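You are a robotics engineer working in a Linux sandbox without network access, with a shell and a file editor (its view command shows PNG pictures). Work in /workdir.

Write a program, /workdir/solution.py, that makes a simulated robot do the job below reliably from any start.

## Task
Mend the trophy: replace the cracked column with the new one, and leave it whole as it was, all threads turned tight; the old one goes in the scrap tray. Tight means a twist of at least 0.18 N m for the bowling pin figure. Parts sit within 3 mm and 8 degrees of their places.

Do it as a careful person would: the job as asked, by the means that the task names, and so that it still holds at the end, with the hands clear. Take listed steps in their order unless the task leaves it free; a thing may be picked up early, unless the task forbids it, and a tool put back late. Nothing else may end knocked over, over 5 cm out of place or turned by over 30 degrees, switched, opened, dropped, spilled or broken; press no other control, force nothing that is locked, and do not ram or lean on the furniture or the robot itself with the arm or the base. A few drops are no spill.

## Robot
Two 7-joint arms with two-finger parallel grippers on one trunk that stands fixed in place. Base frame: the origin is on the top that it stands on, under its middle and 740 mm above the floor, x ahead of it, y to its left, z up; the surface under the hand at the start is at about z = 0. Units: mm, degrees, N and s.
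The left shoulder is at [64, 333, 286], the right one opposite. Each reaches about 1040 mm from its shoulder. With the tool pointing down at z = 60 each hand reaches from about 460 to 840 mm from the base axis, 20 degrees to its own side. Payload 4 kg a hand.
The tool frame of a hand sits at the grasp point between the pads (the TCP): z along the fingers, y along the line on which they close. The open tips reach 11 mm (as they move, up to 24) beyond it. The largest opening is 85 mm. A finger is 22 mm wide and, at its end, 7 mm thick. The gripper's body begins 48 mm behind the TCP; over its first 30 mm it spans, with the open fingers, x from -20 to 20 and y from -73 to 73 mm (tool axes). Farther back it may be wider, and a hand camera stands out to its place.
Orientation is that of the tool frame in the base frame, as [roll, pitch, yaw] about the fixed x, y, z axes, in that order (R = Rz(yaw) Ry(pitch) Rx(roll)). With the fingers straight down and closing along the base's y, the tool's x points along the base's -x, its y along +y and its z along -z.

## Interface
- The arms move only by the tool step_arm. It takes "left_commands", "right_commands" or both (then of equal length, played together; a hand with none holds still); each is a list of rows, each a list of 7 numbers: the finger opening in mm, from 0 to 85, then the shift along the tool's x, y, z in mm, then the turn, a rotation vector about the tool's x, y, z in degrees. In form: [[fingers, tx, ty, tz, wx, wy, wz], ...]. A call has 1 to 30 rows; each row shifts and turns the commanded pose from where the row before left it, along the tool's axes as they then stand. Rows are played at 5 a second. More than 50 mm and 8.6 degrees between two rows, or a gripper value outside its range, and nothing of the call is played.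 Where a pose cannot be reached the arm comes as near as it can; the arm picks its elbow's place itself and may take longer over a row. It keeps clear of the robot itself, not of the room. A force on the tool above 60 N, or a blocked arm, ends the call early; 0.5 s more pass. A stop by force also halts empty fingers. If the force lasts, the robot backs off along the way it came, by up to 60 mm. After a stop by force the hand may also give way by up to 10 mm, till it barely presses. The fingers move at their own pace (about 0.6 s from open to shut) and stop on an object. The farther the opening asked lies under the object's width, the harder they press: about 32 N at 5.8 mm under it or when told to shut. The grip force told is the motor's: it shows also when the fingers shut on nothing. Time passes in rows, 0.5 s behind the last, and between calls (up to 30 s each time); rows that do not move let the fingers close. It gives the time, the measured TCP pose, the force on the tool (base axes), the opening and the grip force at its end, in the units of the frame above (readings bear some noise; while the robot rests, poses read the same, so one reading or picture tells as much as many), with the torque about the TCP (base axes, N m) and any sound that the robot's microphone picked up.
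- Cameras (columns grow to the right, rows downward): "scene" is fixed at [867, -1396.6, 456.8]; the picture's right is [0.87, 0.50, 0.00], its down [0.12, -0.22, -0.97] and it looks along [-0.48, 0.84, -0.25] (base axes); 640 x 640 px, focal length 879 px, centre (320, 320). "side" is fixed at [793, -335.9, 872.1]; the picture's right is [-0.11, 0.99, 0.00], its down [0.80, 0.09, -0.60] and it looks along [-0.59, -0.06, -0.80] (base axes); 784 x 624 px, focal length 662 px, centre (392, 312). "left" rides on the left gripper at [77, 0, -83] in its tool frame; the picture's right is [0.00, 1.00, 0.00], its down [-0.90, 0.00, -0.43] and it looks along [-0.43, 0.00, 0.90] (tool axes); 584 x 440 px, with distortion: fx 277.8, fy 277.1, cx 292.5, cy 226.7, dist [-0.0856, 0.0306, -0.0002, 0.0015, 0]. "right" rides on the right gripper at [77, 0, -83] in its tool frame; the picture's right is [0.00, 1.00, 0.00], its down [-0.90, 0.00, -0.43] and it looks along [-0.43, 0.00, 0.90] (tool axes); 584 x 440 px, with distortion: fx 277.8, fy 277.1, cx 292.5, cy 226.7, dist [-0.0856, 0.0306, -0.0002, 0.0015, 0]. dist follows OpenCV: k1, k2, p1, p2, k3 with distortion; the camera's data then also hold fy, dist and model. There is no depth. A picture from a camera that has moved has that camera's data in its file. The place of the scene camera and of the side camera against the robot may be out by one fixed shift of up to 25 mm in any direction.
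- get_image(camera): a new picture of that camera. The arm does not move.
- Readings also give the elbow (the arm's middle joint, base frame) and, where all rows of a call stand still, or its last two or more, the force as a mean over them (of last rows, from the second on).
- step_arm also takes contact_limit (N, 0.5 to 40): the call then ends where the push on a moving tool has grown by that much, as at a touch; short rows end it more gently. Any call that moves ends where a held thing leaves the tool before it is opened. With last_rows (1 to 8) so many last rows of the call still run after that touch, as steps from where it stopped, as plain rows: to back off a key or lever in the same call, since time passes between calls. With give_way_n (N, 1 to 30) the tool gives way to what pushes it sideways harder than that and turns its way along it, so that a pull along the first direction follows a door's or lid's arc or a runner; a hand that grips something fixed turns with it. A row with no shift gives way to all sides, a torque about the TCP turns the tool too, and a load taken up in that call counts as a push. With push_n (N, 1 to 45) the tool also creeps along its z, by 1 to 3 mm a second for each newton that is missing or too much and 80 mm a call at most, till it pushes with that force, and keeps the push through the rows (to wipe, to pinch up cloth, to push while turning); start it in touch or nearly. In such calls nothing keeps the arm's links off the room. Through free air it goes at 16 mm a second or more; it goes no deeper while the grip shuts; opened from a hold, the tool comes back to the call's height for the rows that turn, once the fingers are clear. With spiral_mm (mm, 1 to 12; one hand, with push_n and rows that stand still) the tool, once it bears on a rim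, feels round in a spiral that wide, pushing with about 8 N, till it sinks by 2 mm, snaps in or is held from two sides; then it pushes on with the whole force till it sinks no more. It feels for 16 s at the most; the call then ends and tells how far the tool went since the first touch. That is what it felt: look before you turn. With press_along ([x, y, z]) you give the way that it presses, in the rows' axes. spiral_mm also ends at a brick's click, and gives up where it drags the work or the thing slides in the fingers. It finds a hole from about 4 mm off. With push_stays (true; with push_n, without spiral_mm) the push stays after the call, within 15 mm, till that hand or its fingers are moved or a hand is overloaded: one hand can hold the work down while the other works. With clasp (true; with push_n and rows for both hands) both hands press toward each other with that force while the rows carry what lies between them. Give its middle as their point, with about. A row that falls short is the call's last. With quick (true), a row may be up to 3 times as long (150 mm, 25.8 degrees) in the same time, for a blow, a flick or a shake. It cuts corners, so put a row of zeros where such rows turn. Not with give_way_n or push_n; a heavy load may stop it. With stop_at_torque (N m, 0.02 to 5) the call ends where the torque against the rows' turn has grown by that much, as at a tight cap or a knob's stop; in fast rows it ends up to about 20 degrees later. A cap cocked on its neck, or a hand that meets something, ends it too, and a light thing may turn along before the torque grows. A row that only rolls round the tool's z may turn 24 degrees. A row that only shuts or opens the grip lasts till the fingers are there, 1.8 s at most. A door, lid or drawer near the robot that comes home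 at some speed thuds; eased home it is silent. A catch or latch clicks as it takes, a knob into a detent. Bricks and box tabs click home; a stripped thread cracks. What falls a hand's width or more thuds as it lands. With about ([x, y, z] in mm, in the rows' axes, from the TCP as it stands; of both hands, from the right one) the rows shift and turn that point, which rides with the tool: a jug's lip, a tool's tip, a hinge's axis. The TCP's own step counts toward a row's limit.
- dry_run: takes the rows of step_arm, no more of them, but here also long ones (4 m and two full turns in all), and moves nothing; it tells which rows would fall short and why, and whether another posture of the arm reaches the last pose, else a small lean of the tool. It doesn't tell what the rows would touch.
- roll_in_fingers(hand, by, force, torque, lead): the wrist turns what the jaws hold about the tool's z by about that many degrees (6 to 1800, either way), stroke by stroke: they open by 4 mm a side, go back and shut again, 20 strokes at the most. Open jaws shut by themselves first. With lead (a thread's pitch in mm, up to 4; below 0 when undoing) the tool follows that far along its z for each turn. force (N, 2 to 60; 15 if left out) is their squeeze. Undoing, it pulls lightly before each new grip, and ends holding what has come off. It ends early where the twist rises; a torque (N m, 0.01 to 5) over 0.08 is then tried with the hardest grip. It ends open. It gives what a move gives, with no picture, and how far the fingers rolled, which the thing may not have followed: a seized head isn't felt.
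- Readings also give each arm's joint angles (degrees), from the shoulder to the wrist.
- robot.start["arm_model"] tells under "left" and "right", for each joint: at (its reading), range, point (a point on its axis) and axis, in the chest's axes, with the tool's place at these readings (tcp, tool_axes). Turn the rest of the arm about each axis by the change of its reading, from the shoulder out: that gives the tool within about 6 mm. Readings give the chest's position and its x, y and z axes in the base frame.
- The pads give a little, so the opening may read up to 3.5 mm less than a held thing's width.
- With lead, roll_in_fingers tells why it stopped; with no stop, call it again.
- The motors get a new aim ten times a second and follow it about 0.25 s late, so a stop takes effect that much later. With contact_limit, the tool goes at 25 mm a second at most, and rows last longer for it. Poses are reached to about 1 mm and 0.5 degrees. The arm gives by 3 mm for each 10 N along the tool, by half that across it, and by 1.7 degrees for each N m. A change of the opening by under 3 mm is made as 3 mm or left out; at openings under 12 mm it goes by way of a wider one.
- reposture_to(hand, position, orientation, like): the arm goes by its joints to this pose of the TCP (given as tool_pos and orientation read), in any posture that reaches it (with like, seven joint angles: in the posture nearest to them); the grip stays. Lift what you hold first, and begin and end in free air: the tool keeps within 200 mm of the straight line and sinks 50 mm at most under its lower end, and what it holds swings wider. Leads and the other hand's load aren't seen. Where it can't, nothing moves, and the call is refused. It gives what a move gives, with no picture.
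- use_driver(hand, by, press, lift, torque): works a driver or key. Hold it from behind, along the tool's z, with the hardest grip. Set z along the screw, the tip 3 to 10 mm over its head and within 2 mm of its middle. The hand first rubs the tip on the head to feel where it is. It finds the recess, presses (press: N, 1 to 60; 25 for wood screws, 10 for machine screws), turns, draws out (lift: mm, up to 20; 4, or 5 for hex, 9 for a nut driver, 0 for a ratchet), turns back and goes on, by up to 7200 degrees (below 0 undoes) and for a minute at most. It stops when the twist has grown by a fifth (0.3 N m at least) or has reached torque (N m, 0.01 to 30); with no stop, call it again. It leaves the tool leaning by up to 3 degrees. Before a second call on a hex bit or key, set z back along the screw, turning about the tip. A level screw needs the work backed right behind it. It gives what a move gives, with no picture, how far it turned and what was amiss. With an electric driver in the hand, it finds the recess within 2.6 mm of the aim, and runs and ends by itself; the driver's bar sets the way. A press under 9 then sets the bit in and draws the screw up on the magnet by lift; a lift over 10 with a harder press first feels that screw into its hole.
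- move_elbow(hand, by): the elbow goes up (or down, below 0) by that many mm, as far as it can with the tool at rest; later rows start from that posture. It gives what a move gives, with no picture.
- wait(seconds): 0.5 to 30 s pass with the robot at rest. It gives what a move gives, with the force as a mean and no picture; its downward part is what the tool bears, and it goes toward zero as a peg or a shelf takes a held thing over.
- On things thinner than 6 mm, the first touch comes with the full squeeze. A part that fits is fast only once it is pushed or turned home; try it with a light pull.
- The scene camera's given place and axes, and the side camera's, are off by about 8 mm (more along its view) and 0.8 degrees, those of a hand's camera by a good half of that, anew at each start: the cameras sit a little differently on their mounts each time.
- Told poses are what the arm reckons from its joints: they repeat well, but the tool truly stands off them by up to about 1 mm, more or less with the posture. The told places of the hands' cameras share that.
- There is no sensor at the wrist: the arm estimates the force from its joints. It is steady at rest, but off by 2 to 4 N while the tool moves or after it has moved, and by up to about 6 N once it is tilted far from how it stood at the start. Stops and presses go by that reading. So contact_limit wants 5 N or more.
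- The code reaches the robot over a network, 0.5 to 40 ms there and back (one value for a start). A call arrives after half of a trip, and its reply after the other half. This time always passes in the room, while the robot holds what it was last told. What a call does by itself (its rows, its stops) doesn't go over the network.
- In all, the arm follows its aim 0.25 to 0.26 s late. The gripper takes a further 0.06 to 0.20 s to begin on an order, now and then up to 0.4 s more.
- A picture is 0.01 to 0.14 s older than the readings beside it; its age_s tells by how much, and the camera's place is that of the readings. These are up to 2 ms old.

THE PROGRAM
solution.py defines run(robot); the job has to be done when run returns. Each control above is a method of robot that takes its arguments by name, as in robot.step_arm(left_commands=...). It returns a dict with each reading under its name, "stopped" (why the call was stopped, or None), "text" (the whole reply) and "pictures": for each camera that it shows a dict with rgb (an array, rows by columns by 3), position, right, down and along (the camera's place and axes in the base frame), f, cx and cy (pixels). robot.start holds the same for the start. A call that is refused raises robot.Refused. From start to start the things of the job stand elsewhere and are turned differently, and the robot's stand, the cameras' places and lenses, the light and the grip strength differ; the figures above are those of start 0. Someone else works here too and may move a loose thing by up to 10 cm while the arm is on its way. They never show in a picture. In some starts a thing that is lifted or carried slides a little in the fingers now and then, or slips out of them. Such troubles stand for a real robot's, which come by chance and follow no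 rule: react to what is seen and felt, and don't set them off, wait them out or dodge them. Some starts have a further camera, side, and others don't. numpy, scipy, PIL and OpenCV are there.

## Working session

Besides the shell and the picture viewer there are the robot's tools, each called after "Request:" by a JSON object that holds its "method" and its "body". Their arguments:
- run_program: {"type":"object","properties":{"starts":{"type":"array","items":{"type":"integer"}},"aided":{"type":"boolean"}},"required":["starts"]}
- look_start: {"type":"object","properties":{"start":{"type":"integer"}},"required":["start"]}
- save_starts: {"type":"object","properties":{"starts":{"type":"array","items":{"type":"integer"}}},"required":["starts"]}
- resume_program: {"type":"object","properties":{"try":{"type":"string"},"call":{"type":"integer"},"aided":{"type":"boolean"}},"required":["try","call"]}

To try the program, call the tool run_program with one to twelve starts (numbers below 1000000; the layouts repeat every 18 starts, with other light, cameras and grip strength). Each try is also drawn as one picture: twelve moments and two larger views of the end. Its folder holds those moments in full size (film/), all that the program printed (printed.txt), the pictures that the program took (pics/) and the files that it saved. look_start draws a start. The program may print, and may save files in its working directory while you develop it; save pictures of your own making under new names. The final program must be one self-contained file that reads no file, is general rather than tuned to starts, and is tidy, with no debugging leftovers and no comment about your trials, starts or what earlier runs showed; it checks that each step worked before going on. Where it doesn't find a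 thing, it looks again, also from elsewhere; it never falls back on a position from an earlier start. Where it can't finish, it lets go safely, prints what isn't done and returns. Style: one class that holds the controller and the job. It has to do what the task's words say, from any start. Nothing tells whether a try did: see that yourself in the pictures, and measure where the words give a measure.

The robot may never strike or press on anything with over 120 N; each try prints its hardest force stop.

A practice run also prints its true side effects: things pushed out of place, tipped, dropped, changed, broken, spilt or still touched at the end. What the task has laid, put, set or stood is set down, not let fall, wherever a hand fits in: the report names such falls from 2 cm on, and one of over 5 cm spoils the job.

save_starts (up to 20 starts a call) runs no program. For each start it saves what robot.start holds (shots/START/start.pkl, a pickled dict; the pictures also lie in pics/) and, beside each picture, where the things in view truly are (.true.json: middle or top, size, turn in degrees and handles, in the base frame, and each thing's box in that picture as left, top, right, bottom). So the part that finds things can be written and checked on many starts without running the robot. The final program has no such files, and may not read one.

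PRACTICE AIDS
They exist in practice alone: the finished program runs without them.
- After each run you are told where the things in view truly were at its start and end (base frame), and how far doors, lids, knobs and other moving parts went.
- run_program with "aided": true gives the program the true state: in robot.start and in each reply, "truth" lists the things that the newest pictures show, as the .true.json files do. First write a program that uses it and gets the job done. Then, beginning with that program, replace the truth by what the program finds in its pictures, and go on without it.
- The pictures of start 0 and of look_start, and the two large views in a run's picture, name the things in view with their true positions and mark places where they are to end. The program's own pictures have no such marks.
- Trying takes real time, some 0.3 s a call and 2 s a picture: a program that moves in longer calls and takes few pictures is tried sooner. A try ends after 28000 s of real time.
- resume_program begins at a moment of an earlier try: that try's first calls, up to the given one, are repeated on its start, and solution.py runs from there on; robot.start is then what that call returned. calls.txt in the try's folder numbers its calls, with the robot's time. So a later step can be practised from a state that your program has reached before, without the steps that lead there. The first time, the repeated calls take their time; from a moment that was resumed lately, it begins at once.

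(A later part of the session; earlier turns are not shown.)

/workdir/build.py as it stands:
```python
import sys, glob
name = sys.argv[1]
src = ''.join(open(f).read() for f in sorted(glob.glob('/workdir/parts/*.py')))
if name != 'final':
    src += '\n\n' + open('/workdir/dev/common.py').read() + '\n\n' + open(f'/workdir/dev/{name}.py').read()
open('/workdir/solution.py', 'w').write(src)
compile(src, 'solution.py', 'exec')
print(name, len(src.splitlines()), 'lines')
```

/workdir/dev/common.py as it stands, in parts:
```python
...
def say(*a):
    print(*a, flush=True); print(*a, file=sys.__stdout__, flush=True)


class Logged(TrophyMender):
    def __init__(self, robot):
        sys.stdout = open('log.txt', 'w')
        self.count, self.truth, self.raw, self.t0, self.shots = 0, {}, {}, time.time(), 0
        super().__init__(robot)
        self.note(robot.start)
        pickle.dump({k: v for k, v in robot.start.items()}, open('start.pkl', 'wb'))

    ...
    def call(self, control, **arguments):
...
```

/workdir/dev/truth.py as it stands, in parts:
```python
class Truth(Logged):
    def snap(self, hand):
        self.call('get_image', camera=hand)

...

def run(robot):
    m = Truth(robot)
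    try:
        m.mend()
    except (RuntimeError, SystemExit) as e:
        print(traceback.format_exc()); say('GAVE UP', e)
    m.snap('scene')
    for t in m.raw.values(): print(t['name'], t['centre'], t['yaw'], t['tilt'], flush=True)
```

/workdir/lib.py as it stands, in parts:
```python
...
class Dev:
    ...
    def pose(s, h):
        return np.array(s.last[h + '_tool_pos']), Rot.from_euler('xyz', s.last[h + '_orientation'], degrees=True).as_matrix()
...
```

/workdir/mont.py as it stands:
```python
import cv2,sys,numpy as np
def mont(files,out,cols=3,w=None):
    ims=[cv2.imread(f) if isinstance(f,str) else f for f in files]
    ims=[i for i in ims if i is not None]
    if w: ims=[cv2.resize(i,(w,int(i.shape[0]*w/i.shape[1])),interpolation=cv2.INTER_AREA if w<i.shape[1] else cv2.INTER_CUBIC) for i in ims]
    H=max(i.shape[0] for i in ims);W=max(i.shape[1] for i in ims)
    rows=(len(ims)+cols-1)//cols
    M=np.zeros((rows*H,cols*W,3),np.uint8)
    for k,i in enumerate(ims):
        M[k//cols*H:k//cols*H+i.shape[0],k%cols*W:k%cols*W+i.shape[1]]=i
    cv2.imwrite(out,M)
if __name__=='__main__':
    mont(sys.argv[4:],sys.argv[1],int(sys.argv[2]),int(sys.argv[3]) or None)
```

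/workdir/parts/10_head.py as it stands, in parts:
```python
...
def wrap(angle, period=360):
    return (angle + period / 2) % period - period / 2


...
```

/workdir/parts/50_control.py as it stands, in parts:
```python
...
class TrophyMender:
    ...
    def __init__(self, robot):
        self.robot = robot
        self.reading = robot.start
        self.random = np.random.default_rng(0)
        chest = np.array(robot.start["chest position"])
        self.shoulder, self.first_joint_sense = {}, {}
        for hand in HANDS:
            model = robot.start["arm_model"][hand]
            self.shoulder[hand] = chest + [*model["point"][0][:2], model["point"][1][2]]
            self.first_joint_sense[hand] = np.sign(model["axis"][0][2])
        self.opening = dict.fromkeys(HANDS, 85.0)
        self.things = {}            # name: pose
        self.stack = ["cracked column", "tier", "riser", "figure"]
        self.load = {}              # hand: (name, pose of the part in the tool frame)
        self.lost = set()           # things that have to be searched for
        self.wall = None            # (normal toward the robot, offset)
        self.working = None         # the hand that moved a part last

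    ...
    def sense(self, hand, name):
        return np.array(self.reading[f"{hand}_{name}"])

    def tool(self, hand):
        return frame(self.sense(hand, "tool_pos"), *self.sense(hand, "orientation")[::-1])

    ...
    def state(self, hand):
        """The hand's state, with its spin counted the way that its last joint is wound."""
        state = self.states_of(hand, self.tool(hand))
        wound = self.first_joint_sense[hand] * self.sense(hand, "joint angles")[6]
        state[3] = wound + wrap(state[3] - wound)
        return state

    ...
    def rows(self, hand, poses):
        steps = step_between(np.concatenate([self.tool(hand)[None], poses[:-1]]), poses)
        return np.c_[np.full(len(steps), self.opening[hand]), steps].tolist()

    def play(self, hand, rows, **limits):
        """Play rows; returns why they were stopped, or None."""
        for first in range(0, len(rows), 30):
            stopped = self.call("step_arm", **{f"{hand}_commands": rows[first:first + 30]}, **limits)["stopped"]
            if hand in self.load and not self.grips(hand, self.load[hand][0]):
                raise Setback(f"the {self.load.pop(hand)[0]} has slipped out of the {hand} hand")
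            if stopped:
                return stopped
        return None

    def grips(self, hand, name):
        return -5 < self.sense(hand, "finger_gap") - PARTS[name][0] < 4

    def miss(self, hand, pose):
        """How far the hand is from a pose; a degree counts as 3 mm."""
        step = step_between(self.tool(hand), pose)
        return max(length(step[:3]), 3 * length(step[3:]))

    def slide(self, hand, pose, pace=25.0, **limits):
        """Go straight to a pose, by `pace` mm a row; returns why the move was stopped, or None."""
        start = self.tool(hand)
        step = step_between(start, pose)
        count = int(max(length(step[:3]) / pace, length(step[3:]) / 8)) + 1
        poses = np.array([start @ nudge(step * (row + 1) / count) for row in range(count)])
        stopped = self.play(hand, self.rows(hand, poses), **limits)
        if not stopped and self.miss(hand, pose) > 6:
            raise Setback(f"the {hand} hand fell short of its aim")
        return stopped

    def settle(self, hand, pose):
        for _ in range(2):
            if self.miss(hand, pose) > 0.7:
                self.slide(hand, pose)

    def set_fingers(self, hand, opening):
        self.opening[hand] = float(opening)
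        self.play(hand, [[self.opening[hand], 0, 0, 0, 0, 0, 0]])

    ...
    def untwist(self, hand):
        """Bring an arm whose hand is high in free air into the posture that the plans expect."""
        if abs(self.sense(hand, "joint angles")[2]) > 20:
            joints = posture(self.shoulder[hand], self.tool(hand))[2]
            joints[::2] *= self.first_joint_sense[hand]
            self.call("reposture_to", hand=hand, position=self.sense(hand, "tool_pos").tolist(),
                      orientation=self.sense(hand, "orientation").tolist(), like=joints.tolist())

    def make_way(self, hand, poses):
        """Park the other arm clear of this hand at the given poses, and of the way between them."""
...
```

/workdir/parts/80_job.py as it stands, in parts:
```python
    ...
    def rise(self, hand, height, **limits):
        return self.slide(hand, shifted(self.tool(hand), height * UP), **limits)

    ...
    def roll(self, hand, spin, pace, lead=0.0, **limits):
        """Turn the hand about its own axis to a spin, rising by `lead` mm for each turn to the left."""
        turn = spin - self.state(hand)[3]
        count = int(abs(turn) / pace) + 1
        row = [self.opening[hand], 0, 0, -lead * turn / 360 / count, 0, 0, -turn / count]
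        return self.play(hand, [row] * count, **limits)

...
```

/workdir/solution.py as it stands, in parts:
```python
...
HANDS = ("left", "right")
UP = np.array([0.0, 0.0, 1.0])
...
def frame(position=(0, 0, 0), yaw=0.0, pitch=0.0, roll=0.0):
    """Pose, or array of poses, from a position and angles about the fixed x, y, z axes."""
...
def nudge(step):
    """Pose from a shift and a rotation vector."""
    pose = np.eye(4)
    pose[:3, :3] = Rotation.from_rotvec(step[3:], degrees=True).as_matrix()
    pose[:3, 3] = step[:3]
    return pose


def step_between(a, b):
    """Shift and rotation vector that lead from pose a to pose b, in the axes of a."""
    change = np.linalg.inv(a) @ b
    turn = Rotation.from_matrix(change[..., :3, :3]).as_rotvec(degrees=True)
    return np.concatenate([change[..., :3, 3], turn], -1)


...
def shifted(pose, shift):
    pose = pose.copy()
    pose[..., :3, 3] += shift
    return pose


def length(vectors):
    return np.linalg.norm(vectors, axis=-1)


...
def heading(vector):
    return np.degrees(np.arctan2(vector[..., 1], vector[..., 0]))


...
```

```bash
cd /workdir; python3 - <<'E'
import pickle,glob
for f in sorted(glob.glob('runs/011_start15/v*.pkl'))[55:]:
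    d=pickle.load(open(f,'rb')); t={x['name']:x for x in d['truth'] if 'centre' in x}
    try: print(f[-8:-4],d['call'],t['trophy base']['yaw'],t['bowling pin figure']['yaw'],(t['bowling pin figure']['yaw']-t['trophy base']['yaw']+180)%360-180,t['bowling pin figure']['centre'][2],t['trophy riser']['yaw'],end=' | ')
    except KeyError: pass
E
echo; grep -n "stop_at_torque\|twist\|wait" runs/011_start15/log.txt | sed 's/stopped in row/row/; s/the torque grew by.*/torque/' | cut -c1-170 | head -60; grep -n -i "sound\|crack\b\|click\|heard" runs/011_start15/log.txt | head; grep -m1 -o "stopped in row 8.*" runs/011_start15/log.txt; ls runs/011_start15 | grep -v "^v"
```

```text
v056 279 -82.0 -107.0 -25.0 46.0 -82.0 | v057 288 -82.0 -107.0 -25.0 46.0 -81.0 | v058 292 -82.0 -107.0 -25.0 46.0 -81.0 | v059 296 -82.0 -107.0 -25.0 46.0 -81.0 | v060 304 -82.0 -99.0 -17.0 297.0 -81.0 | v061 305 -82.0 -99.0 -17.0 297.0 -81.0 | v062 316 -82.0 -99.0 -17.0 213.0 -81.0 | v063 320 -82.0 -99.0 -17.0 213.0 -81.0 | v064 323 -82.0 -99.0 -17.0 213.0 -81.0 | v065 328 -82.0 -99.0 -17.0 213.0 -81.0 | v066 335 -82.0 11.0 93.0 212.0 -82.0 | v067 341 -82.0 121.0 -157.0 212.0 -82.0 | v068 348 -82.0 -130.0 -48.0 211.0 -82.0 | v069 358 -82.0 154.0 -124.0 211.0 -82.0 | v070 365 -83.0 -96.0 -13.0 210.0 -82.0 | v071 372 -83.0 14.0 97.0 209.0 -82.0 | v072 379 -83.0 124.0 -153.0 209.0 -82.0 | v073 386 -83.0 -125.0 -42.0 208.0 -82.0 | v074 397 -83.0 76.0 159.0 207.0 -83.0 | v075 408 -83.0 -94.0 -11.0 207.0 -83.0 | v076 418 -83.0 -106.0 -23.0 207.0 -83.0 | v077 428 -83.0 -117.0 -34.0 207.0 -83.0 | v078 438 -83.0 -117.0 -34.0 207.0 -83.0 | v079 448 -83.0 -113.0 -30.0 207.0 -83.0 | v080 457 -83.0 -111.0 -28.0 207.0 -83.0 | v081 465 -83.0 -114.0 -31.0 207.0 -83.0 | v082 474 -83.0 -112.0 -29.0 207.0 -83.0 | v083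 482 -83.0 -112.0 -29.0 207.0 -83.0 | v084 491 -83.0 -112.0 -29.0 207.0 -83.0 | v085 499 -83.0 -112.0 -29.0 207.0 -83.0 | v086 507 -83.0 -112.0 -29.0 207.0 -83.0 | v087 517 -83.0 -113.0 -30.0 207.0 -83.0 | v088 527 -83.0 -113.0 -30.0 207.0 -82.0 | v089 537 -83.0 -111.0 -28.0 207.0 -82.0 | v090 546 -83.0 -112.0 -29.0 207.0 -82.0 | v091 554 -83.0 -112.0 -29.0 207.0 -82.0 | v092 564 -83.0 -112.0 -29.0 207.0 -82.0 | v093 574 -83.0 -114.0 -31.0 207.0 -82.0 | v094 584 -83.0 -110.0 -27.0 207.0 -82.0 | v095 594 -83.0 -111.0 -28.0 207.0 -82.0 | v096 604 -83.0 -117.0 -34.0 207.0 -82.0 | v097 614 -83.0 -114.0 -31.0 207.0 -82.0 | v098 624 -83.0 -111.0 -28.0 207.0 -82.0 | v099 633 -83.0 -112.0 -29.0 207.0 -82.0 | v100 641 -83.0 -112.0 -29.0 207.0 -82.0 | v101 651 -83.0 -111.0 -28.0 207.0 -82.0 | v102 661 -83.0 -112.0 -29.0 207.0 -82.0 | v103 670 -83.0 -110.0 -27.0 207.0 -82.0 | v104 678 -83.0 -110.0 -27.0 207.0 -82.0 | v105 686 -83.0 -111.0 -28.0 207.0 -82.0 | v106 694 -83.0 -113.0 -30.0 207.0 -82.0 | v107 702 -83.0 -112.0 -29.0 207.0 -82.0 | v108 712 -83.0 -110.0 -27.0 207.0 -82.0 | v109 722 -83.0 -112.0 -29.0 207.0 -83.0 | v110 732 -84.0 -115.0 -31.0 207.0 -84.0 | v111 742 -85.0 -113.0 -28.0 207.0 -84.0 | v112 752 -85.0 -113.0 -28.0 207.0 -84.0 | v113 760 -85.0 -113.0 -28.0 207.0 -84.0 | v114 770 -86.0 -113.0 -27.0 207.0 -85.0 | v115 779 -86.0 -113.0 -27.0 207.0 -85.0 | v116 788 -86.0 -113.0 -27.0 207.0 -85.0 | v117 796 -86.0 -114.0 -28.0 207.0 -85.0 | v118 804 -86.0 -114.0 -28.0 207.0 -85.0 | v119 812 -86.0 -114.0 -28.0 207.0 -85.0 | v120 820 -86.0 -113.0 -27.0 207.0 -85.0 | v121 828 -86.0 -113.0 -27.0 207.0 -85.0 | v122 836 -86.0 -114.0 -28.0 207.0 -85.0 | v123 846 -86.0 -114.0 -28.0 207.0 -85.0 | v124 854 -86.0 -115.0 -29.0 207.0 -85.0 | v125 864 -86.0 -113.0 -27.0 207.0 -85.0 |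 v126 873 -86.0 -117.0 -31.0 207.0 -85.0 | v127 883 -86.0 -116.0 -30.0 207.0 -85.0 | v128 892 -86.0 -115.0 -29.0 207.0 -85.0 | v129 900 -86.0 -114.0 -28.0 207.0 -85.0 | v130 908 -86.0 -114.0 -28.0 207.0 -85.0 | v131 916 -86.0 -117.0 -31.0 207.0 -85.0 | v132 925 -86.0 -115.0 -29.0 207.0 -85.0 | v133 934 -86.0 -113.0 -27.0 207.0 -85.0 | v134 942 -86.0 -114.0 -28.0 207.0 -85.0 | v135 950 -86.0 -114.0 -28.0 207.0 -85.0 | v136 960 -86.0 -114.0 -28.0 207.0 -85.0 | v137 970 -86.0 -113.0 -27.0 207.0 -85.0 | v138 980 -86.0 -114.0 -28.0 207.0 -85.0 | v139 990 -86.0 -114.0 -28.0 207.0 -85.0 | v140 1000 -86.0 -118.0 -32.0 207.0 -85.0 | v141 1008 -86.0 -116.0 -30.0 207.0 -85.0 | v142 1016 -86.0 -114.0 -28.0 207.0 -85.0 | v143 1026 -87.0 -117.0 -30.0 207.0 -86.0 | v144 1035 -87.0 -116.0 -29.0 207.0 -86.0 | v145 1045 -87.0 -116.0 -29.0 207.0 -86.0 | v146 1055 -91.0 -123.0 -32.0 207.0 -90.0 | v147 1064 -91.0 -124.0 -33.0 207.0 -90.0 | v148 1072 -91.0 -126.0 -35.0 207.0 -90.0 | v149 1080 -91.0 -125.0 -34.0 207.0 -90.0 | v150 1088 -91.0 -124.0 -33.0 207.0 -90.0 | v151 1098 -92.0 -123.0 -31.0 207.0 -91.0 | v152 1108 -92.0 -127.0 -35.0 207.0 -91.0 | v153 1118 -92.0 -126.0 -34.0 207.0 -91.0 | v154 1128 -92.0 -126.0 -34.0 207.0 -91.0 | v155 1138 -94.0 -128.0 -34.0 207.0 -93.0 | v156 1147 -94.0 -125.0 -31.0 207.0 -93.0 | v157 1157 -94.0 -125.0 -31.0 207.0 -93.0 | v158 1165 -94.0 -123.0 -29.0 207.0 -93.0 | v159 1175 -94.0 -123.0 -29.0 207.0 -93.0 | v160 1185 -94.0 -125.0 -31.0 207.0 -93.0 | v161 1195 -94.0 -123.0 -29.0 207.0 -93.0 | v162 1204 -94.0 -123.0 -29.0 207.0 -93.0 | v163 1214 -94.0 -125.0 -31.0 207.0 -93.0 | v164 1224 -94.0 -124.0 -30.0 207.0 -93.0 | v165 1234 -94.0 -126.0 -32.0 207.0 -93.0 | v166 1244 -94.0 -129.0 -35.0 207.0 -93.0 | v167 1254 -94.0 -127.0 -33.0 207.0 -93.0 | v168 1264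 -94.0 -125.0 -31.0 207.0 -93.0 | v169 1274 -94.0 -129.0 -35.0 207.0 -93.0 | v170 1284 -94.0 -128.0 -34.0 207.0 -93.0 | v171 1294 -94.0 -127.0 -33.0 207.0 -93.0 | v172 1304 -95.0 -126.0 -31.0 207.0 -94.0 | v173 1313 -95.0 -126.0 -31.0 207.0 -94.0 | v174 1323 -95.0 -124.0 -29.0 207.0 -94.0 | v175 1333 -95.0 -125.0 -30.0 207.0 -94.0 | v176 1343 -95.0 -128.0 -33.0 207.0 -94.0 | v177 1353 -95.0 -126.0 -31.0 207.0 -94.0 | v178 1363 -95.0 -126.0 -31.0 207.0 -94.0 | v179 1373 -95.0 -125.0 -30.0 207.0 -94.0 | v180 1383 -95.0 -125.0 -30.0 207.0 -94.0 | v181 1393 -95.0 -126.0 -31.0 207.0 -94.0 | v182 1401 -95.0 -124.0 -29.0 207.0 -94.0 | v183 1409 -95.0 -125.0 -30.0 207.0 -94.0 | v184 1418 -95.0 -124.0 -29.0 207.0 -94.0 | v185 1428 -95.0 -124.0 -29.0 207.0 -94.0 | v186 1438 -95.0 -129.0 -34.0 207.0 -94.0 | v187 1447 -95.0 -127.0 -32.0 207.0 -94.0 | v188 1457 -95.0 -125.0 -30.0 207.0 -94.0 | v189 1467 -95.0 -125.0 -30.0 207.0 -94.0 | v190 1475 -95.0 -124.0 -29.0 207.0 -94.0 | v191 1485 -95.0 -126.0 -31.0 207.0 -94.0 | v192 1496 179.0 144.0 -35.0 207.0 -180.0 | v193 1497 179.0 144.0 -35.0 207.0 -180.0 | 
342:  #332 step_a r n21 stop_at_torque=0.25 t459/736 [ 287.8 -285.2  216.9] st [-125.1   -0.1] F [ 1.3  1.1 -1.4] Mz -0.13 gap 25.9 31.1 elb 1 
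348:  #338 step_a r n21 stop_at_torque=0.25 t473/763 [ 287.8 -284.7  217.2] st [-125.1   -0. ] F [ 0.3  1.1 -1.6] Mz -0.02 gap 25.9 30.8 elb 9 
355:  #345 step_a r n21 stop_at_torque=0.25 t487/794 [ 288.2 -285.2  215.4] st [-125.2    0.2] F [ 2.4  1.4 -0.5] Mz -0.03 gap 25.9 30.7 elb 4 
362:  #352 step_a r n21 stop_at_torque=0.25 t498/816 [ 288.4 -284.9  215.7] st [48.6 -0.1] F [ 1.4  0.2 -0.3] Mz 0.03 gap 25.9 31.1 elb 39 {'stopped': 'row 7 (right hand)
364:twist -0.020000000000000004 3.7033586692374114
371:  #362 step_a r n21 stop_at_torque=0.25 t511/848 [ 287.8 -285.3  215.4] st [-125.1   -0.1] F [ 0.8  0.1 -0.5] Mz -0.08 gap 25.9 30.9 elb 1 
378:  #369 step_a r n21 stop_at_torque=0.25 t525/883 [ 287.5 -285.3  213.9] st [-124.7    0.5] F [ 2.2  0.1 -3.5] Mz -0.12 gap 25.9 30.9 elb 4 
385:  #376 step_a r n21 stop_at_torque=0.25 t543/929 [ 287.3 -285.1  213.3] st [-125.1    0.2] F [ 1.5 -0.8 -2. ] Mz -0.13 gap 25.9 31.0 elb 2 
392:  #383 step_a r n21 stop_at_torque=0.25 t557/960 [ 287.8 -284.9  213.1] st [-124.6    0.2] F [ 1.4  0.6 -3.4] Mz -0.14 gap 25.9 30.8 elb 5 
399:  #390 step_a r n30 stop_at_torque=0.25 t576/1007 [ 287.7 -285.   212. ] st [-22.3   0. ] F [-2.2  0.2  1.1] Mz -0.19 gap 25.6 30.7 elb 27 
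400:  #391 step_a r n21 stop_at_torque=0.25 t577/1013 [ 287.3 -285.   211.9] st [-33.9   0.1] F [-0.1 -1.2  0.2] Mz -0.06 gap 25.6 30.9 elb 26 {'stopped': 'row 3 (right h
402:twist -0.020000000000000004 0.4858187488817554
409:  #401 step_a r n30 stop_at_torque=0.25 t594/1052 [ 287.7 -284.7  212.1] st [-25.3   0. ] F [1.3 0.  0. ] Mz -0.01 gap 25.9 30.5 elb 24 
410:  #402 step_a r n20 stop_at_torque=0.25 t596/1057 [ 287.7 -284.7  212. ] st [-45.9   0. ] F [ 0.2 -0.2  0. ] Mz -0.16 gap 25.9 30.8 elb 22 {'stopped': 'row 6 (right h
412:twist -0.09 0.01099301230481875
419:  #412 step_a r n30 stop_at_torque=0.25 t607/1073 [ 287.5 -284.6  212.6] st [112.5  -0.3] F [ 0.9 -0.1  1.2] Mz -0.13 gap 25.9 31.1 elb 37 {'stopped': 'row 4 (right h
421:twist -0.09999999999999999 -0.023646153947579754
428:  #422 step_a r n30 stop_at_torque=0.25 t617/1089 [ 288.1 -285.7  211.3] st [104.1   0. ] F [-0.7  0.3 -0.5] Mz -0.18 gap 25.9 31.5 elb 31 {'stopped': 'row 5 (right h
430:twist -0.16 -0.08163490078793212
437:  #432 step_a r n30 stop_at_torque=0.25 t625/1102 [ 288.1 -285.2  212.1] st [123.6  -0. ] F [ 0.3  1.2 -0.2] Mz -0.55 gap 25.9 31.1 elb 35 {'stopped': 'row 2 (right h
439:twist -0.22999999999999998 -0.0855155838698173
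446:  #442 step_a r n30 stop_at_torque=0.25 t633/1114 [ 287.7 -285.   212.1] st [123.6   0. ] F [0.3 1.6 1.4] Mz -0.27 gap 25.9 30.7 elb 31 {'stopped': 'row 2 (right hand
448:twist -0.16999999999999998 -0.08930603170562054
454:  #451 step_a r n30 stop_at_torque=0.25 t640/1126 [ 287.9 -285.3  212. ] st [123.9   0. ] F [-1.5  0.2  0.8] Mz -0.15 gap 25.9 30.9 elb 32 {'stopped': 'row 2 (right h
456:twist -0.19 -0.09231247514259887
461:  #459 step_a r n30 stop_at_torque=0.25 t648/1139 [ 287.7 -285.   211.9] st [105.8  -0. ] F [-0.5  0.2  1.4] Mz -0.36 gap 25.9 31.0 elb 29 {'stopped': 'row 6 (right h
463:twist -0.15999999999999998 -0.14554736742284663
469:  #468 step_a r n30 stop_at_torque=0.25 t655/1151 [ 287.7 -285.2  211.8] st [122.7   0.2] F [ 1.7 -0.7 -0.6] Mz -0.25 gap 25.9 31.1 elb 30 {'stopped': 'row 2 (right h
471:twist -0.19 -0.15198089983724383
476:  #476 step_a r n30 stop_at_torque=0.25 t662/1161 [ 287.7 -285.1  211.8] st [124.    0.2] F [-0.5 -0.7  0.3] Mz -0.36 gap 25.9 30.9 elb 30 {'stopped': 'row 2 (right h
478:twist -0.15 -0.15487067335199434
484:  #485 step_a r n30 stop_at_torque=0.25 t669/1173 [ 287.5 -284.9  211.8] st [119.8   0.2] F [ 0.4  1.1 -0.3] Mz -0.38 gap 25.6 30.6 elb 30 {'stopped': 'row 3 (right h
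486:twist -0.21999999999999997 -0.16931066275256162
491:  #493 step_a r n30 stop_at_torque=0.25 t676/1184 [ 287.5 -284.9  211.8] st [123.8   0.2] F [0.1 0.7 0.6] Mz -0.33 gap 25.9 31.0 elb 30 {'stopped': 'row 2 (right hand
493:twist -0.21000000000000002 -0.1726395410420178
498:  #501 step_a r n30 stop_at_torque=0.25 t682/1196 [ 287.3 -284.7  211.9] st [121.5   0.2] F [ 0.4  0.2 -0.2] Mz -0.39 gap 25.9 31.0 elb 29 {'stopped': 'row 3 (right h
500:twist -0.2 -0.18224107669611667
507:  #511 step_a r n30 stop_at_torque=0.25 t690/1208 [ 287.9 -285.   213. ] st [123.9  -0.2] F [-0.1  0.5 -0.9] Mz -0.49 gap 25.9 30.8 elb 32 {'stopped': 'row 2 (right h
509:twist -0.16999999999999998 -0.1851677561334032
516:  #521 step_a r n30 stop_at_torque=0.25 t698/1220 [ 287.9 -285.2  212. ] st [121.7  -0.4] F [-0.1  0.5  0.5] Mz -0.29 gap 25.9 31.2 elb 28 {'stopped': 'row 2 (right h
518:twist -0.11000000000000001 -0.1943545585514694
525:  #531 step_a r n30 stop_at_torque=0.25 t706/1232 [ 287.7 -285.   212. ] st [123.9   0.3] F [ 0.5  0.4 -0.2] Mz -0.14 gap 25.9 30.9 elb 27 {'stopped': 'row 2 (right h
527:twist -0.29000000000000004 -0.1973087641733298
533:  #540 step_a r n30 stop_at_torque=0.25 t714/1244 [ 287.5 -284.9  211.9] st [121.   -0.1] F [0.1 0.3 1.8] Mz -0.07 gap 25.9 30.9 elb 29 {'stopped': 'row 3 (right hand
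535:twist -0.09 -0.20841445060975558
540:  #548 step_a r n30 stop_at_torque=0.25 t720/1256 [ 287.4 -284.8  211.9] st [123.7  -0.1] F [0.6 0.6 0.3] Mz -0.14 gap 25.9 30.5 elb 29 {'stopped': 'row 2 (right hand
542:twist -0.18000000000000002 -0.21210088275872827
549:  #558 step_a r n30 stop_at_torque=0.25 t728/1266 [ 288.1 -285.3  211.9] st [124.1  -0. ] F [ 1.5  1.9 -0.2] Mz -0.38 gap 25.9 30.7 elb 26 {'stopped': 'row 2 (right h
551:twist -0.19000000000000003 -0.2145254230223402
558:  #568 step_a r n30 stop_at_torque=0.25 t737/1278 [ 287.5 -284.6  212.9] st [116.7   0. ] F [ 1.4  0.8 -0.7] Mz -0.54 gap 25.9 31.7 elb 28 {'stopped': 'row 3 (right h
560:twist -0.24 -0.23750083148868156
567:  #578 step_a r n30 stop_at_torque=0.25 t745/1291 [ 287.6 -284.7  213.2] st [123.7  -0.3] F [ 1.6  0.6 -0.2] Mz -0.15 gap 25.9 31.3 elb 28 {'stopped': 'row 2 (right h
569:twist -0.11 -0.24123028860544748
576:  #588 step_a r n30 stop_at_torque=0.25 t753/1305 [ 288.2 -285.4  212.3] st [123.7   0.4] F [0.7 1.4 0.2] Mz -0.1 gap 25.9 30.2 elb 26 {'stopped': 'row 2 (right hand)
578:twist -0.22000000000000003 -0.24496138368013634
585:  #598 step_a r n30 stop_at_torque=0.25 t762/1320 [ 287.5 -284.8  212.2] st [109.9  -0. ] F [1.2 0.4 0.4] Mz -0.3 gap 25.9 30.8 elb 24 {'stopped': 'row 5 (right hand)
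587:twist -0.12 -0.2869687463145015
594:  #608 step_a r n30 stop_at_torque=0.25 t770/1333 [ 287.8 -285.2  211.9] st [124.   0.] F [0.8 1.  0.2] Mz -0.48 gap 25.9 30.8 elb 25 {'stopped': 'row 2 (right hand):
596:twist -0.36 -0.28977793851606454
603:  #618 step_a r n30 stop_at_torque=0.25 t778/1344 [ 287.8 -285.   211.9] st [122.8   0.1] F [0.2 0.7 0.3] Mz -0.25 gap 25.9 30.7 elb 23 {'stopped': 'row 2 (right hand
stopped in row 8 (right hand): the force on the tool changed by as much as was asked; the commanded pose now lies on the row's line, as far along as the tool got", 'stopped in row 8 (right hand)': "the force on the tool changed by as much as was asked; the commanded pose now lies on the row's line, as far along as the tool got"}
calls.txt
film
film.png
log.txt
pics
printed.txt
solution.py
start.pkl
```

```bash
cd /workdir; sed -n '198,212p' runs/011_start15/calls.txt | cut -c1-160; grep -n "#20[0-4] " runs/011_start15/log.txt | cut -c1-100; tail -12 runs/011_start15/log.txt | head -2 | cut -c1-100; grep "#149[0-6] " runs/011_start15/log.txt | cut -c1-100
python3 - <<'E'
p='/workdir/parts/50_control.py'; s=open(p).read()
s=s.replace('''        self.opening = dict.fromkeys(HANDS, 85.0)
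''','''        self.opening = dict.fromkeys(HANDS, 85.0)
        self.aim = {hand: self.tool(hand) for hand in HANDS}     # the commanded poses
''')
s=s.replace("steps = step_between(np.concatenate([self.tool(hand)[None], poses[:-1]]), poses)","steps = step_between(np.concatenate([self.aim[hand][None], poses[:-1]]), poses)")
s=s.replace('''            stopped = self.call("step_arm", **{f"{hand}_commands": rows[first:first + 30]}, **limits)["stopped"]
''','''            stopped = self.call("step_arm", **{f"{hand}_commands": rows[first:first + 30]}, **limits)["stopped"]
            self.follow(hand, rows[first:first + 30], stopped)
''')
s=s.replace('''    def grips(self, hand, name):''','''    def follow(self, hand, rows, stopped):
        """Keep count of the commanded pose. Each move ends a little off it, so readings are only blended in."""
        aim = self.aim[hand]
        for row in rows:
            aim = aim @ nudge(np.array(row[1:]))
        if stopped or self.miss(hand, aim) > 3:
            self.aim[hand] = self.tool(hand)
        elif np.any(np.array(rows)[:, 1:]):
            self.aim[hand] = aim @ nudge(0.25 * step_between(aim, self.tool(hand)))

    def grips(self, hand, name):''')
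s=s.replace('''        start = self.tool(hand)
        step = step_between(start, pose)
''','''        start = self.aim[hand]
        step = step_between(start, pose)
''')
s=s.replace('''        for _ in range(2):
            if self.miss(hand, pose) > 0.7:
                self.slide(hand, pose)
''','''        if length(step_between(self.aim[hand], pose) * [1, 1, 0.5, 2, 2, 1]) > 0.7:
            self.slide(hand, pose)
''')
s=s.replace('''like=joints.tolist())
''','''like=joints.tolist())
            self.aim[hand] = self.tool(hand)
''')
open(p,'w').write(s)
p='/workdir/parts/80_job.py'; s=open(p).read()
s=s.replace("return self.slide(hand, shifted(self.tool(hand), height * UP), **limits)","return self.slide(hand, shifted(self.aim[hand], height * UP), **limits)")
s=s.replace("        start = self.tool(hand)\n","        start = self.aim[hand]\n")
open(p,'w').write(s)
p='/workdir/dev/common.py'; s=open(p).read()
s=s.replace('''    def __init__(self, robot):
''','''    @classmethod
    def resumed(cls, robot, run, shot):
        first = pickle.load(open(f'/workdir/runs/{run}/start.pkl', 'rb'))
        now = robot.wait(seconds=0.5)
        robot.start = {**first, **now}
        self = cls(robot)
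        d = pickle.load(open(f'/workdir/runs/{run}/v{shot:03d}.pkl', 'rb'))
        self.things, self.stack, self.load, self.opening, self.truth = d['things'], d['stack'], d['load'], d['opening'], d['known']
        for key, value in (d.get('more') or {}).items(): setattr(self, key, value)
        self.calibrated = set(HANDS)
        return self

    def __init__(self, robot):
''')
open(p,'w').write(s)
s=open('/workdir/dev/truth.py').read()
open('/workdir/dev/truthlib.py','w').write(s[:s.index('def run(robot)')])
open('/workdir/dev/truth.py','w').write('#include truthlib\n'+s[s.index('def run(robot)'):])
open('/workdir/build.py','w').write('''import sys, glob, re
name = sys.argv[1]
src = ''.join(open(f).read() for f in sorted(glob.glob('/workdir/parts/*.py')))
if name != 'final':
    tail = re.sub(r'#include (\\w+)', lambda m: open(f'/workdir/dev/{m[1]}.py').read(), open(f'/workdir/dev/{name}.py').read())
    src += '\\n\\n' + open('/workdir/dev/common.py').read() + '\\n\\n' + tail
open('/workdir/solution.py', 'w').write(src)
compile(src, 'solution.py', 'exec')
print(name, len(src.splitlines()), 'lines')
''')
E
cat > dev/exp_insert.py <<'E'
#include truthlib
def run(robot):
    m = Truth.resumed(robot, '011_start15', 41); hand = 'right'
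    say(m.load.keys(), m.stack, m.tool(hand)[:3, 3])
    over = frame([288, -285, 173 + 86.1], heading(m.tool(hand)[:3, 0]), 0, 180)
    for off in [(0, 0), (0, 0), (1, 0), (2, 0), (3, 0), (-1, 0), (-2, 0), (-3, 0), (0, 1), (0, 2), (0, 3), (0, -1), (0, -2), (0, -3)]:
        aim = shifted(over, [*off, 0])
        m.slide(hand, shifted(aim, 4 * UP))
        st = m.slide(hand, shifted(aim, -5 * UP), pace=1.2, contact_limit=6)
        a = m.tool(hand)[:3, 3] - over[:3, 3]
        if not st: st = m.slide(hand, shifted(aim, -45 * UP), pace=3, contact_limit=8)
        m.snap(hand)
        say(off, 'first', a, 'then', m.tool(hand)[:3, 3] - over[:3, 3], bool(st), m.sense(hand, 'wrist_force'), m.raw['base']['centre'], m.raw['new column']['centre'], m.raw['new column']['tilt'])
        m.slide(hand, shifted(aim, 4 * UP))
E
python3 build.py exp_insert; python3 -c "
import pickle
for i in (40,41,42): d=pickle.load(open(f'runs/011_start15/v{i:03d}.pkl','rb')); print(i,d['call'],d['load'].keys())"
```

```text
198 302.2 s step_arm
199 302.2 s dry_run
200 305.8 s step_arm
201 305.8 s get_image
202 305.8 s get_image
203 306.5 s step_arm
204 307.2 s step_arm
205 308.7 s step_arm
206 309.4 s step_arm
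207 310.1 s step_arm
208 312.3 s step_arm
209 313.7 s step_arm
210 314.8 s step_arm
211 314.9 s dry_run
212 315.8 s step_arm
200:  #200 step_a r n15  t306/507 [ 285.8 -285.7  287.1] st [12.1  0.2] F [ 0.9  2.1 -0.5] Mz -0.08 
201:  #201 get_im r n0  v041
203:  #202 get_im r n0  v042
204:  #203 step_a r n1  t306/509 [ 288.8 -284.2  286.6] st [11.8  0.1] F [ 0.4  1.1 -0.4] Mz 0.04 ga
205:  #204 step_a r n1  t307/510 [ 288.7 -285.6  287.4] st [11.6 -0.3] F [0.7 0.8 0.1] Mz -0.04 gap 

GAVE UP the base has been moved
  #1490 step_a r n20 stop_at_torque=0.25 t1498/2519 [ 285.3 -285.6  211.7] st [-51.1   0.2] F [0.4 0
  #1492 step_a r n1  t1501/2524 [ 285.5 -285.7  210.6] st [-50.4   0.2] F [ 1.2 -0.8  0.5] Mz -0.2 g
  #1494 step_a r n1  t1503/2526 [ 285.4 -285.7  210.6] st [-50.5   0.2] F [ 1.1 -0.8  0.5] Mz -0.2 g
  #1495 step_a r n15  t1506/2530 [ 285.3 -285.7  210.4] st [125.1  -0.2] F [ 0.1  0.4 -0.3] Mz -0.15
  #1496 get_im r n0  v192
exp_insert 1011 lines
40 195 dict_keys([])
41 201 dict_keys(['right'])
42 202 dict_keys(['right'])
```

Request:
{"method": "resume_program", "body": {"try": "011_start15", "call": 200, "aided": true}}

```text
start 15: the program ran to its end; ended at 376 s after 65 calls; force stops 0; side effects: bt column is still touched; picture: runs/012_start15/film.png
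truly, at the start (base frame, mm): trophy base middle [287.0, -286.0, 86.0], turned -83.0 degrees; column ring middle [287.0, -286.0, 38.0], turned -83.0 degrees; column middle [346.0, -554.0, 38.0], turned -150.0 degrees; marble tier middle [287.0, -286.0, 125.0], turned -83.0 degrees; trophy riser middle [287.0, -286.0, 147.0], turned -83.0 degrees; bowling pin figure middle [287.0, -286.0, 207.0], turned -83.0 degrees; cracked column middle [287.0, -286.0, 79.0], turned -83.0 degrees; scrap tray top [439.0, -407.0, 4.0], turned -39.0 degrees; trophy leaflet middle [455.0, -89.0, 133.0], turned -60.0 degrees; scrap tray middle [439.0, -407.0, 18.0], turned -39.0 degrees
truly, at the end (base frame, mm): trophy base middle [288.0, -285.0, 86.0], turned -82.0 degrees; column ring middle [288.0, -286.0, 38.0], turned -82.0 degrees; column middle [287.0, -288.0, 215.0], turned -82.0 degrees; marble tier middle [503.0, -608.0, 8.0], turned -120.0 degrees; trophy riser middle [219.0, -112.0, 14.0], turned -29.0 degrees; bowling pin figure middle [643.0, -361.0, 46.0], turned -107.0 degrees; cracked column middle [439.0, -407.0, 42.0], turned -99.0 degrees; scrap tray top [439.0, -407.0, 4.0], turned -39.0 degrees; trophy leaflet middle [455.0, -89.0, 133.0], turned -60.0 degrees; scrap tray middle [439.0, -407.0, 18.0], turned -39.0 degrees
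dict_keys(['right']) [] [ 286.4 -285.8  286.7]
(0, 0) first [ 0.4 -0.1 -4.6] then [  1.    0.2 -17.2] True [-0.1  1.4  0.5] [288.0, -285.0, 86.0] [289.0, -285.0, 193.0] 0
(0, 0) first [-0.2  0.  -5.5] then [  0.    0.4 -44.3] False [ 1.5  0.8 -0.4] [288.0, -285.0, 86.0] [288.0, -284.0, 166.0] 0
(1, 0) first [ 0.7 -0.4 -5. ] then [  0.9  -0.1 -17.2] True [-0.1  0.9  1.9] [288.0, -285.0, 86.0] [289.0, -285.0, 193.0] 0
(2, 0) first [ 2.6  0.1 -0.1] then [ 2.6  0.1 -0.1] True [0.5 1.2 0.2] [288.0, -285.0, 86.0] [291.0, -285.0, 210.0] 0
(3, 0) first [ 3.   0.3 -0.4] then [ 3.   0.3 -0.4] True [0.  0.4 1.4] [288.0, -285.0, 86.0] [291.0, -285.0, 210.0] 0
(-1, 0) first [-1.3  0.1 -4.2] then [ -1.4  -0.2 -45.3] False [ 1.2  1.6 -0.5] [288.0, -285.0, 86.0] [287.0, -285.0, 165.0] 0
(-2, 0) first [-1.8 -0.1 -4.9] then [ -1.8  -0.1 -17.3] True [0.9 0.3 1.1] [288.0, -285.0, 86.0] [287.0, -285.0, 193.0] 0
(-3, 0) first [-2.8  0.2 -0.3] then [-2.8  0.2 -0.3] True [1.5 0.5 1.6] [288.0, -285.0, 86.0] [286.0, -285.0, 210.0] 0
(0, 1) first [-0.6  1.  -4.4] then [  0.2   0.9 -17.5] True [-0.1  0.9  1.6] [288.0, -285.0, 86.0] [288.0, -284.0, 193.0] 0
(0, 2) first [ 0.5  2.4 -0.4] then [ 0.5  2.4 -0.4] True [ 0.9 -0.5  1.1] [288.0, -285.0, 86.0] [288.0, -282.0, 210.0] 0
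(0, 3) first [-0.3  2.7 -0.4] then [-0.3  2.7 -0.4] True [0.1 0.5 0.7] [288.0, -285.0, 86.0] [288.0, -282.0, 210.0] 0
(0, -1) first [ 0.2 -0.9 -5.1] then [  0.   -1.  -45.3] False [ 0.1 -0.2  0.5] [288.0, -285.0, 86.0] [288.0, -286.0, 165.0] 0
(0, -2) first [ 0.1 -1.  -4.5] then [  0.   -1.5 -17.3] True [0.3 0.6 0.2] [288.0, -285.0, 86.0] [288.0, -286.0, 193.0] 0
(0, -3) first [ 0.8 -3.2 -0.5] then [ 0.8 -3.2 -0.5] True [0.5 0.4 0.1] [288.0, -285.0, 86.0] [289.0, -289.0, 210.0] 0
```

```bash
cd /workdir; ls runs; python3 mont.py v/a.png 4 480 $(ls runs/011_start15/pics/*right.png | sed -n '8p;11p;12p;25p;26p;27p;28p;29p;30p;31p;32p;33p;35p;36p;37p;42p')
```

```text
002_start0
004_start6
005_start6
006_start6
007_start6
008_start6
009_start6
010_start10
010_start2
010_start6
010_start7
011_start15
012_start15
```

View /workdir/v/a.png

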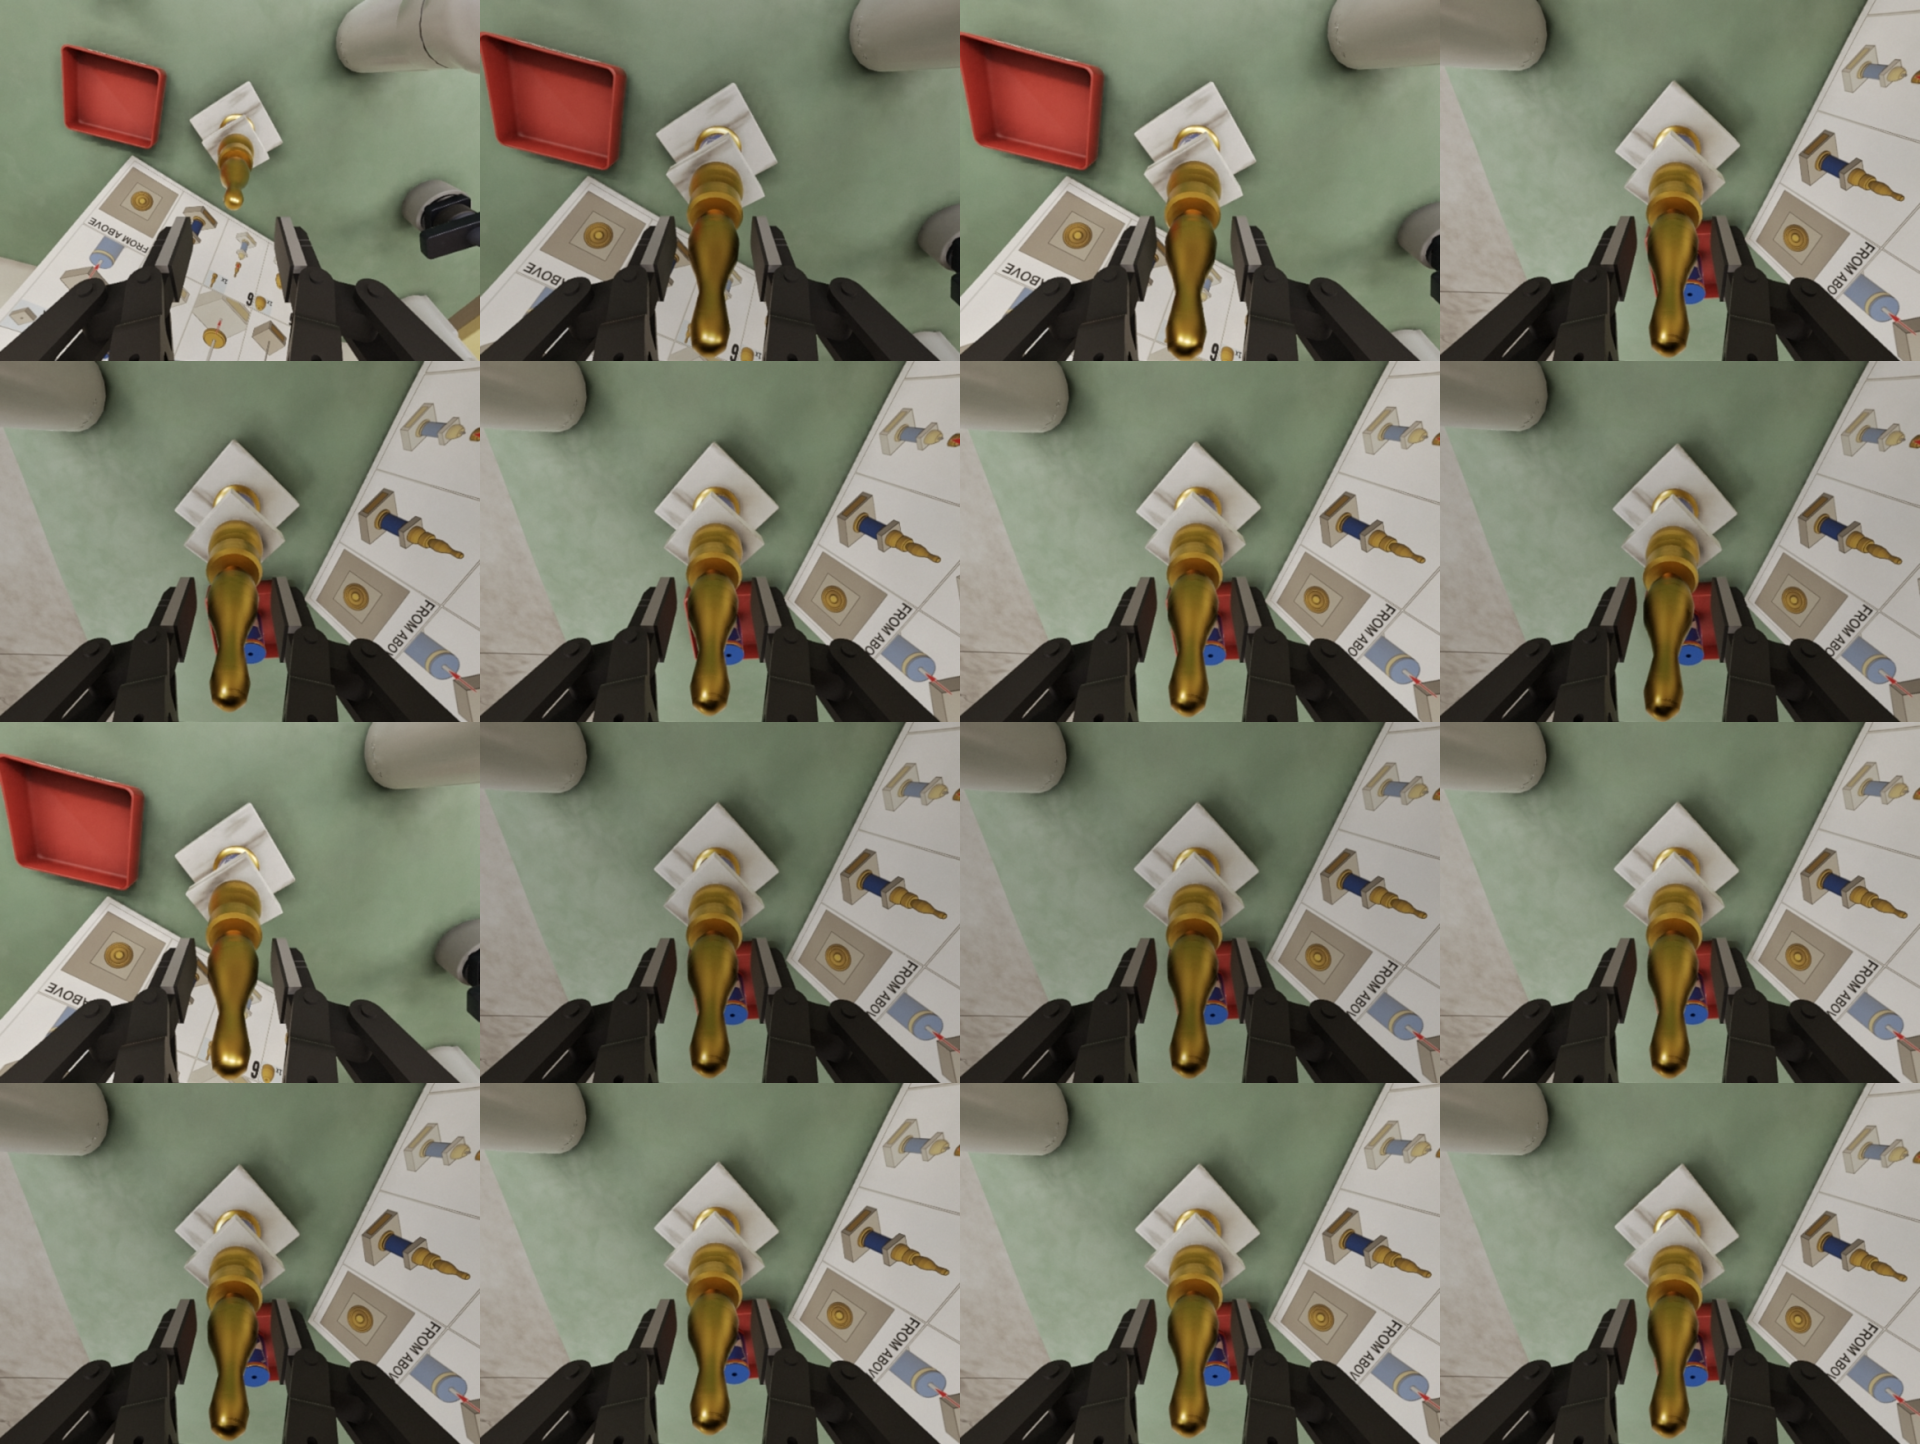

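```bash
cd /workdir
cat > dev/exp_torque.py <<'E'
#include truthlib
def run(robot):
    m = Truth.resumed(robot, '011_start15', 12); hand = 'right'
    def rel(): return wrap(m.raw['figure']['yaw'] - m.raw['base']['yaw'])
    def spin(): return m.state(hand)[3]
    m.roll(hand, 0, 12); m.snap(hand); m.set_fingers(hand, 0)
    def steps(n, by):
        out = []
        for k in range(n):
            m.play(hand, [[0, 0, 0, 0, 0, 0, -by]])
            out.append(f"{spin():.0f}/{rel():.0f}/{m.raw['base']['yaw']:.0f}:{m.sense(hand, 'moment')[2]:.2f}")
        say(' '.join(out))
    steps(14, 3); m.snap(hand); say(rel())
    for cycle in range(2):
        steps(16, -4); m.snap(hand); say(rel())
        a = m.call('wait', seconds=0.6)[hand + '_moment'][2]; m.set_fingers(hand, 41); m.snap(hand)
        say('open', a, m.call('wait', seconds=0.6)[hand + '_moment'][2], rel()); m.set_fingers(hand, 0); m.snap(hand); say('regrip', rel())
        steps(13, 4); m.snap(hand); say(rel())
    for torque in (0.2, 0.3):
        r = m.call('roll_in_fingers', hand=hand, by=120, force=20, torque=torque, lead=1); m.snap(hand)
        say(torque, rel(), m.raw['base']['yaw'], {k: v for k, v in r.items() if not k.startswith(('left_', 'right_', 'chest')) and k not in ('text', 'pictures', 'truth')}, m.state(hand))
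        m.aim[hand] = m.tool(hand); m.set_fingers(hand, 0); steps(12, 4); m.snap(hand); say(rel())
E
python3 build.py exp_torque
```

```text
exp_torque 1019 lines
```

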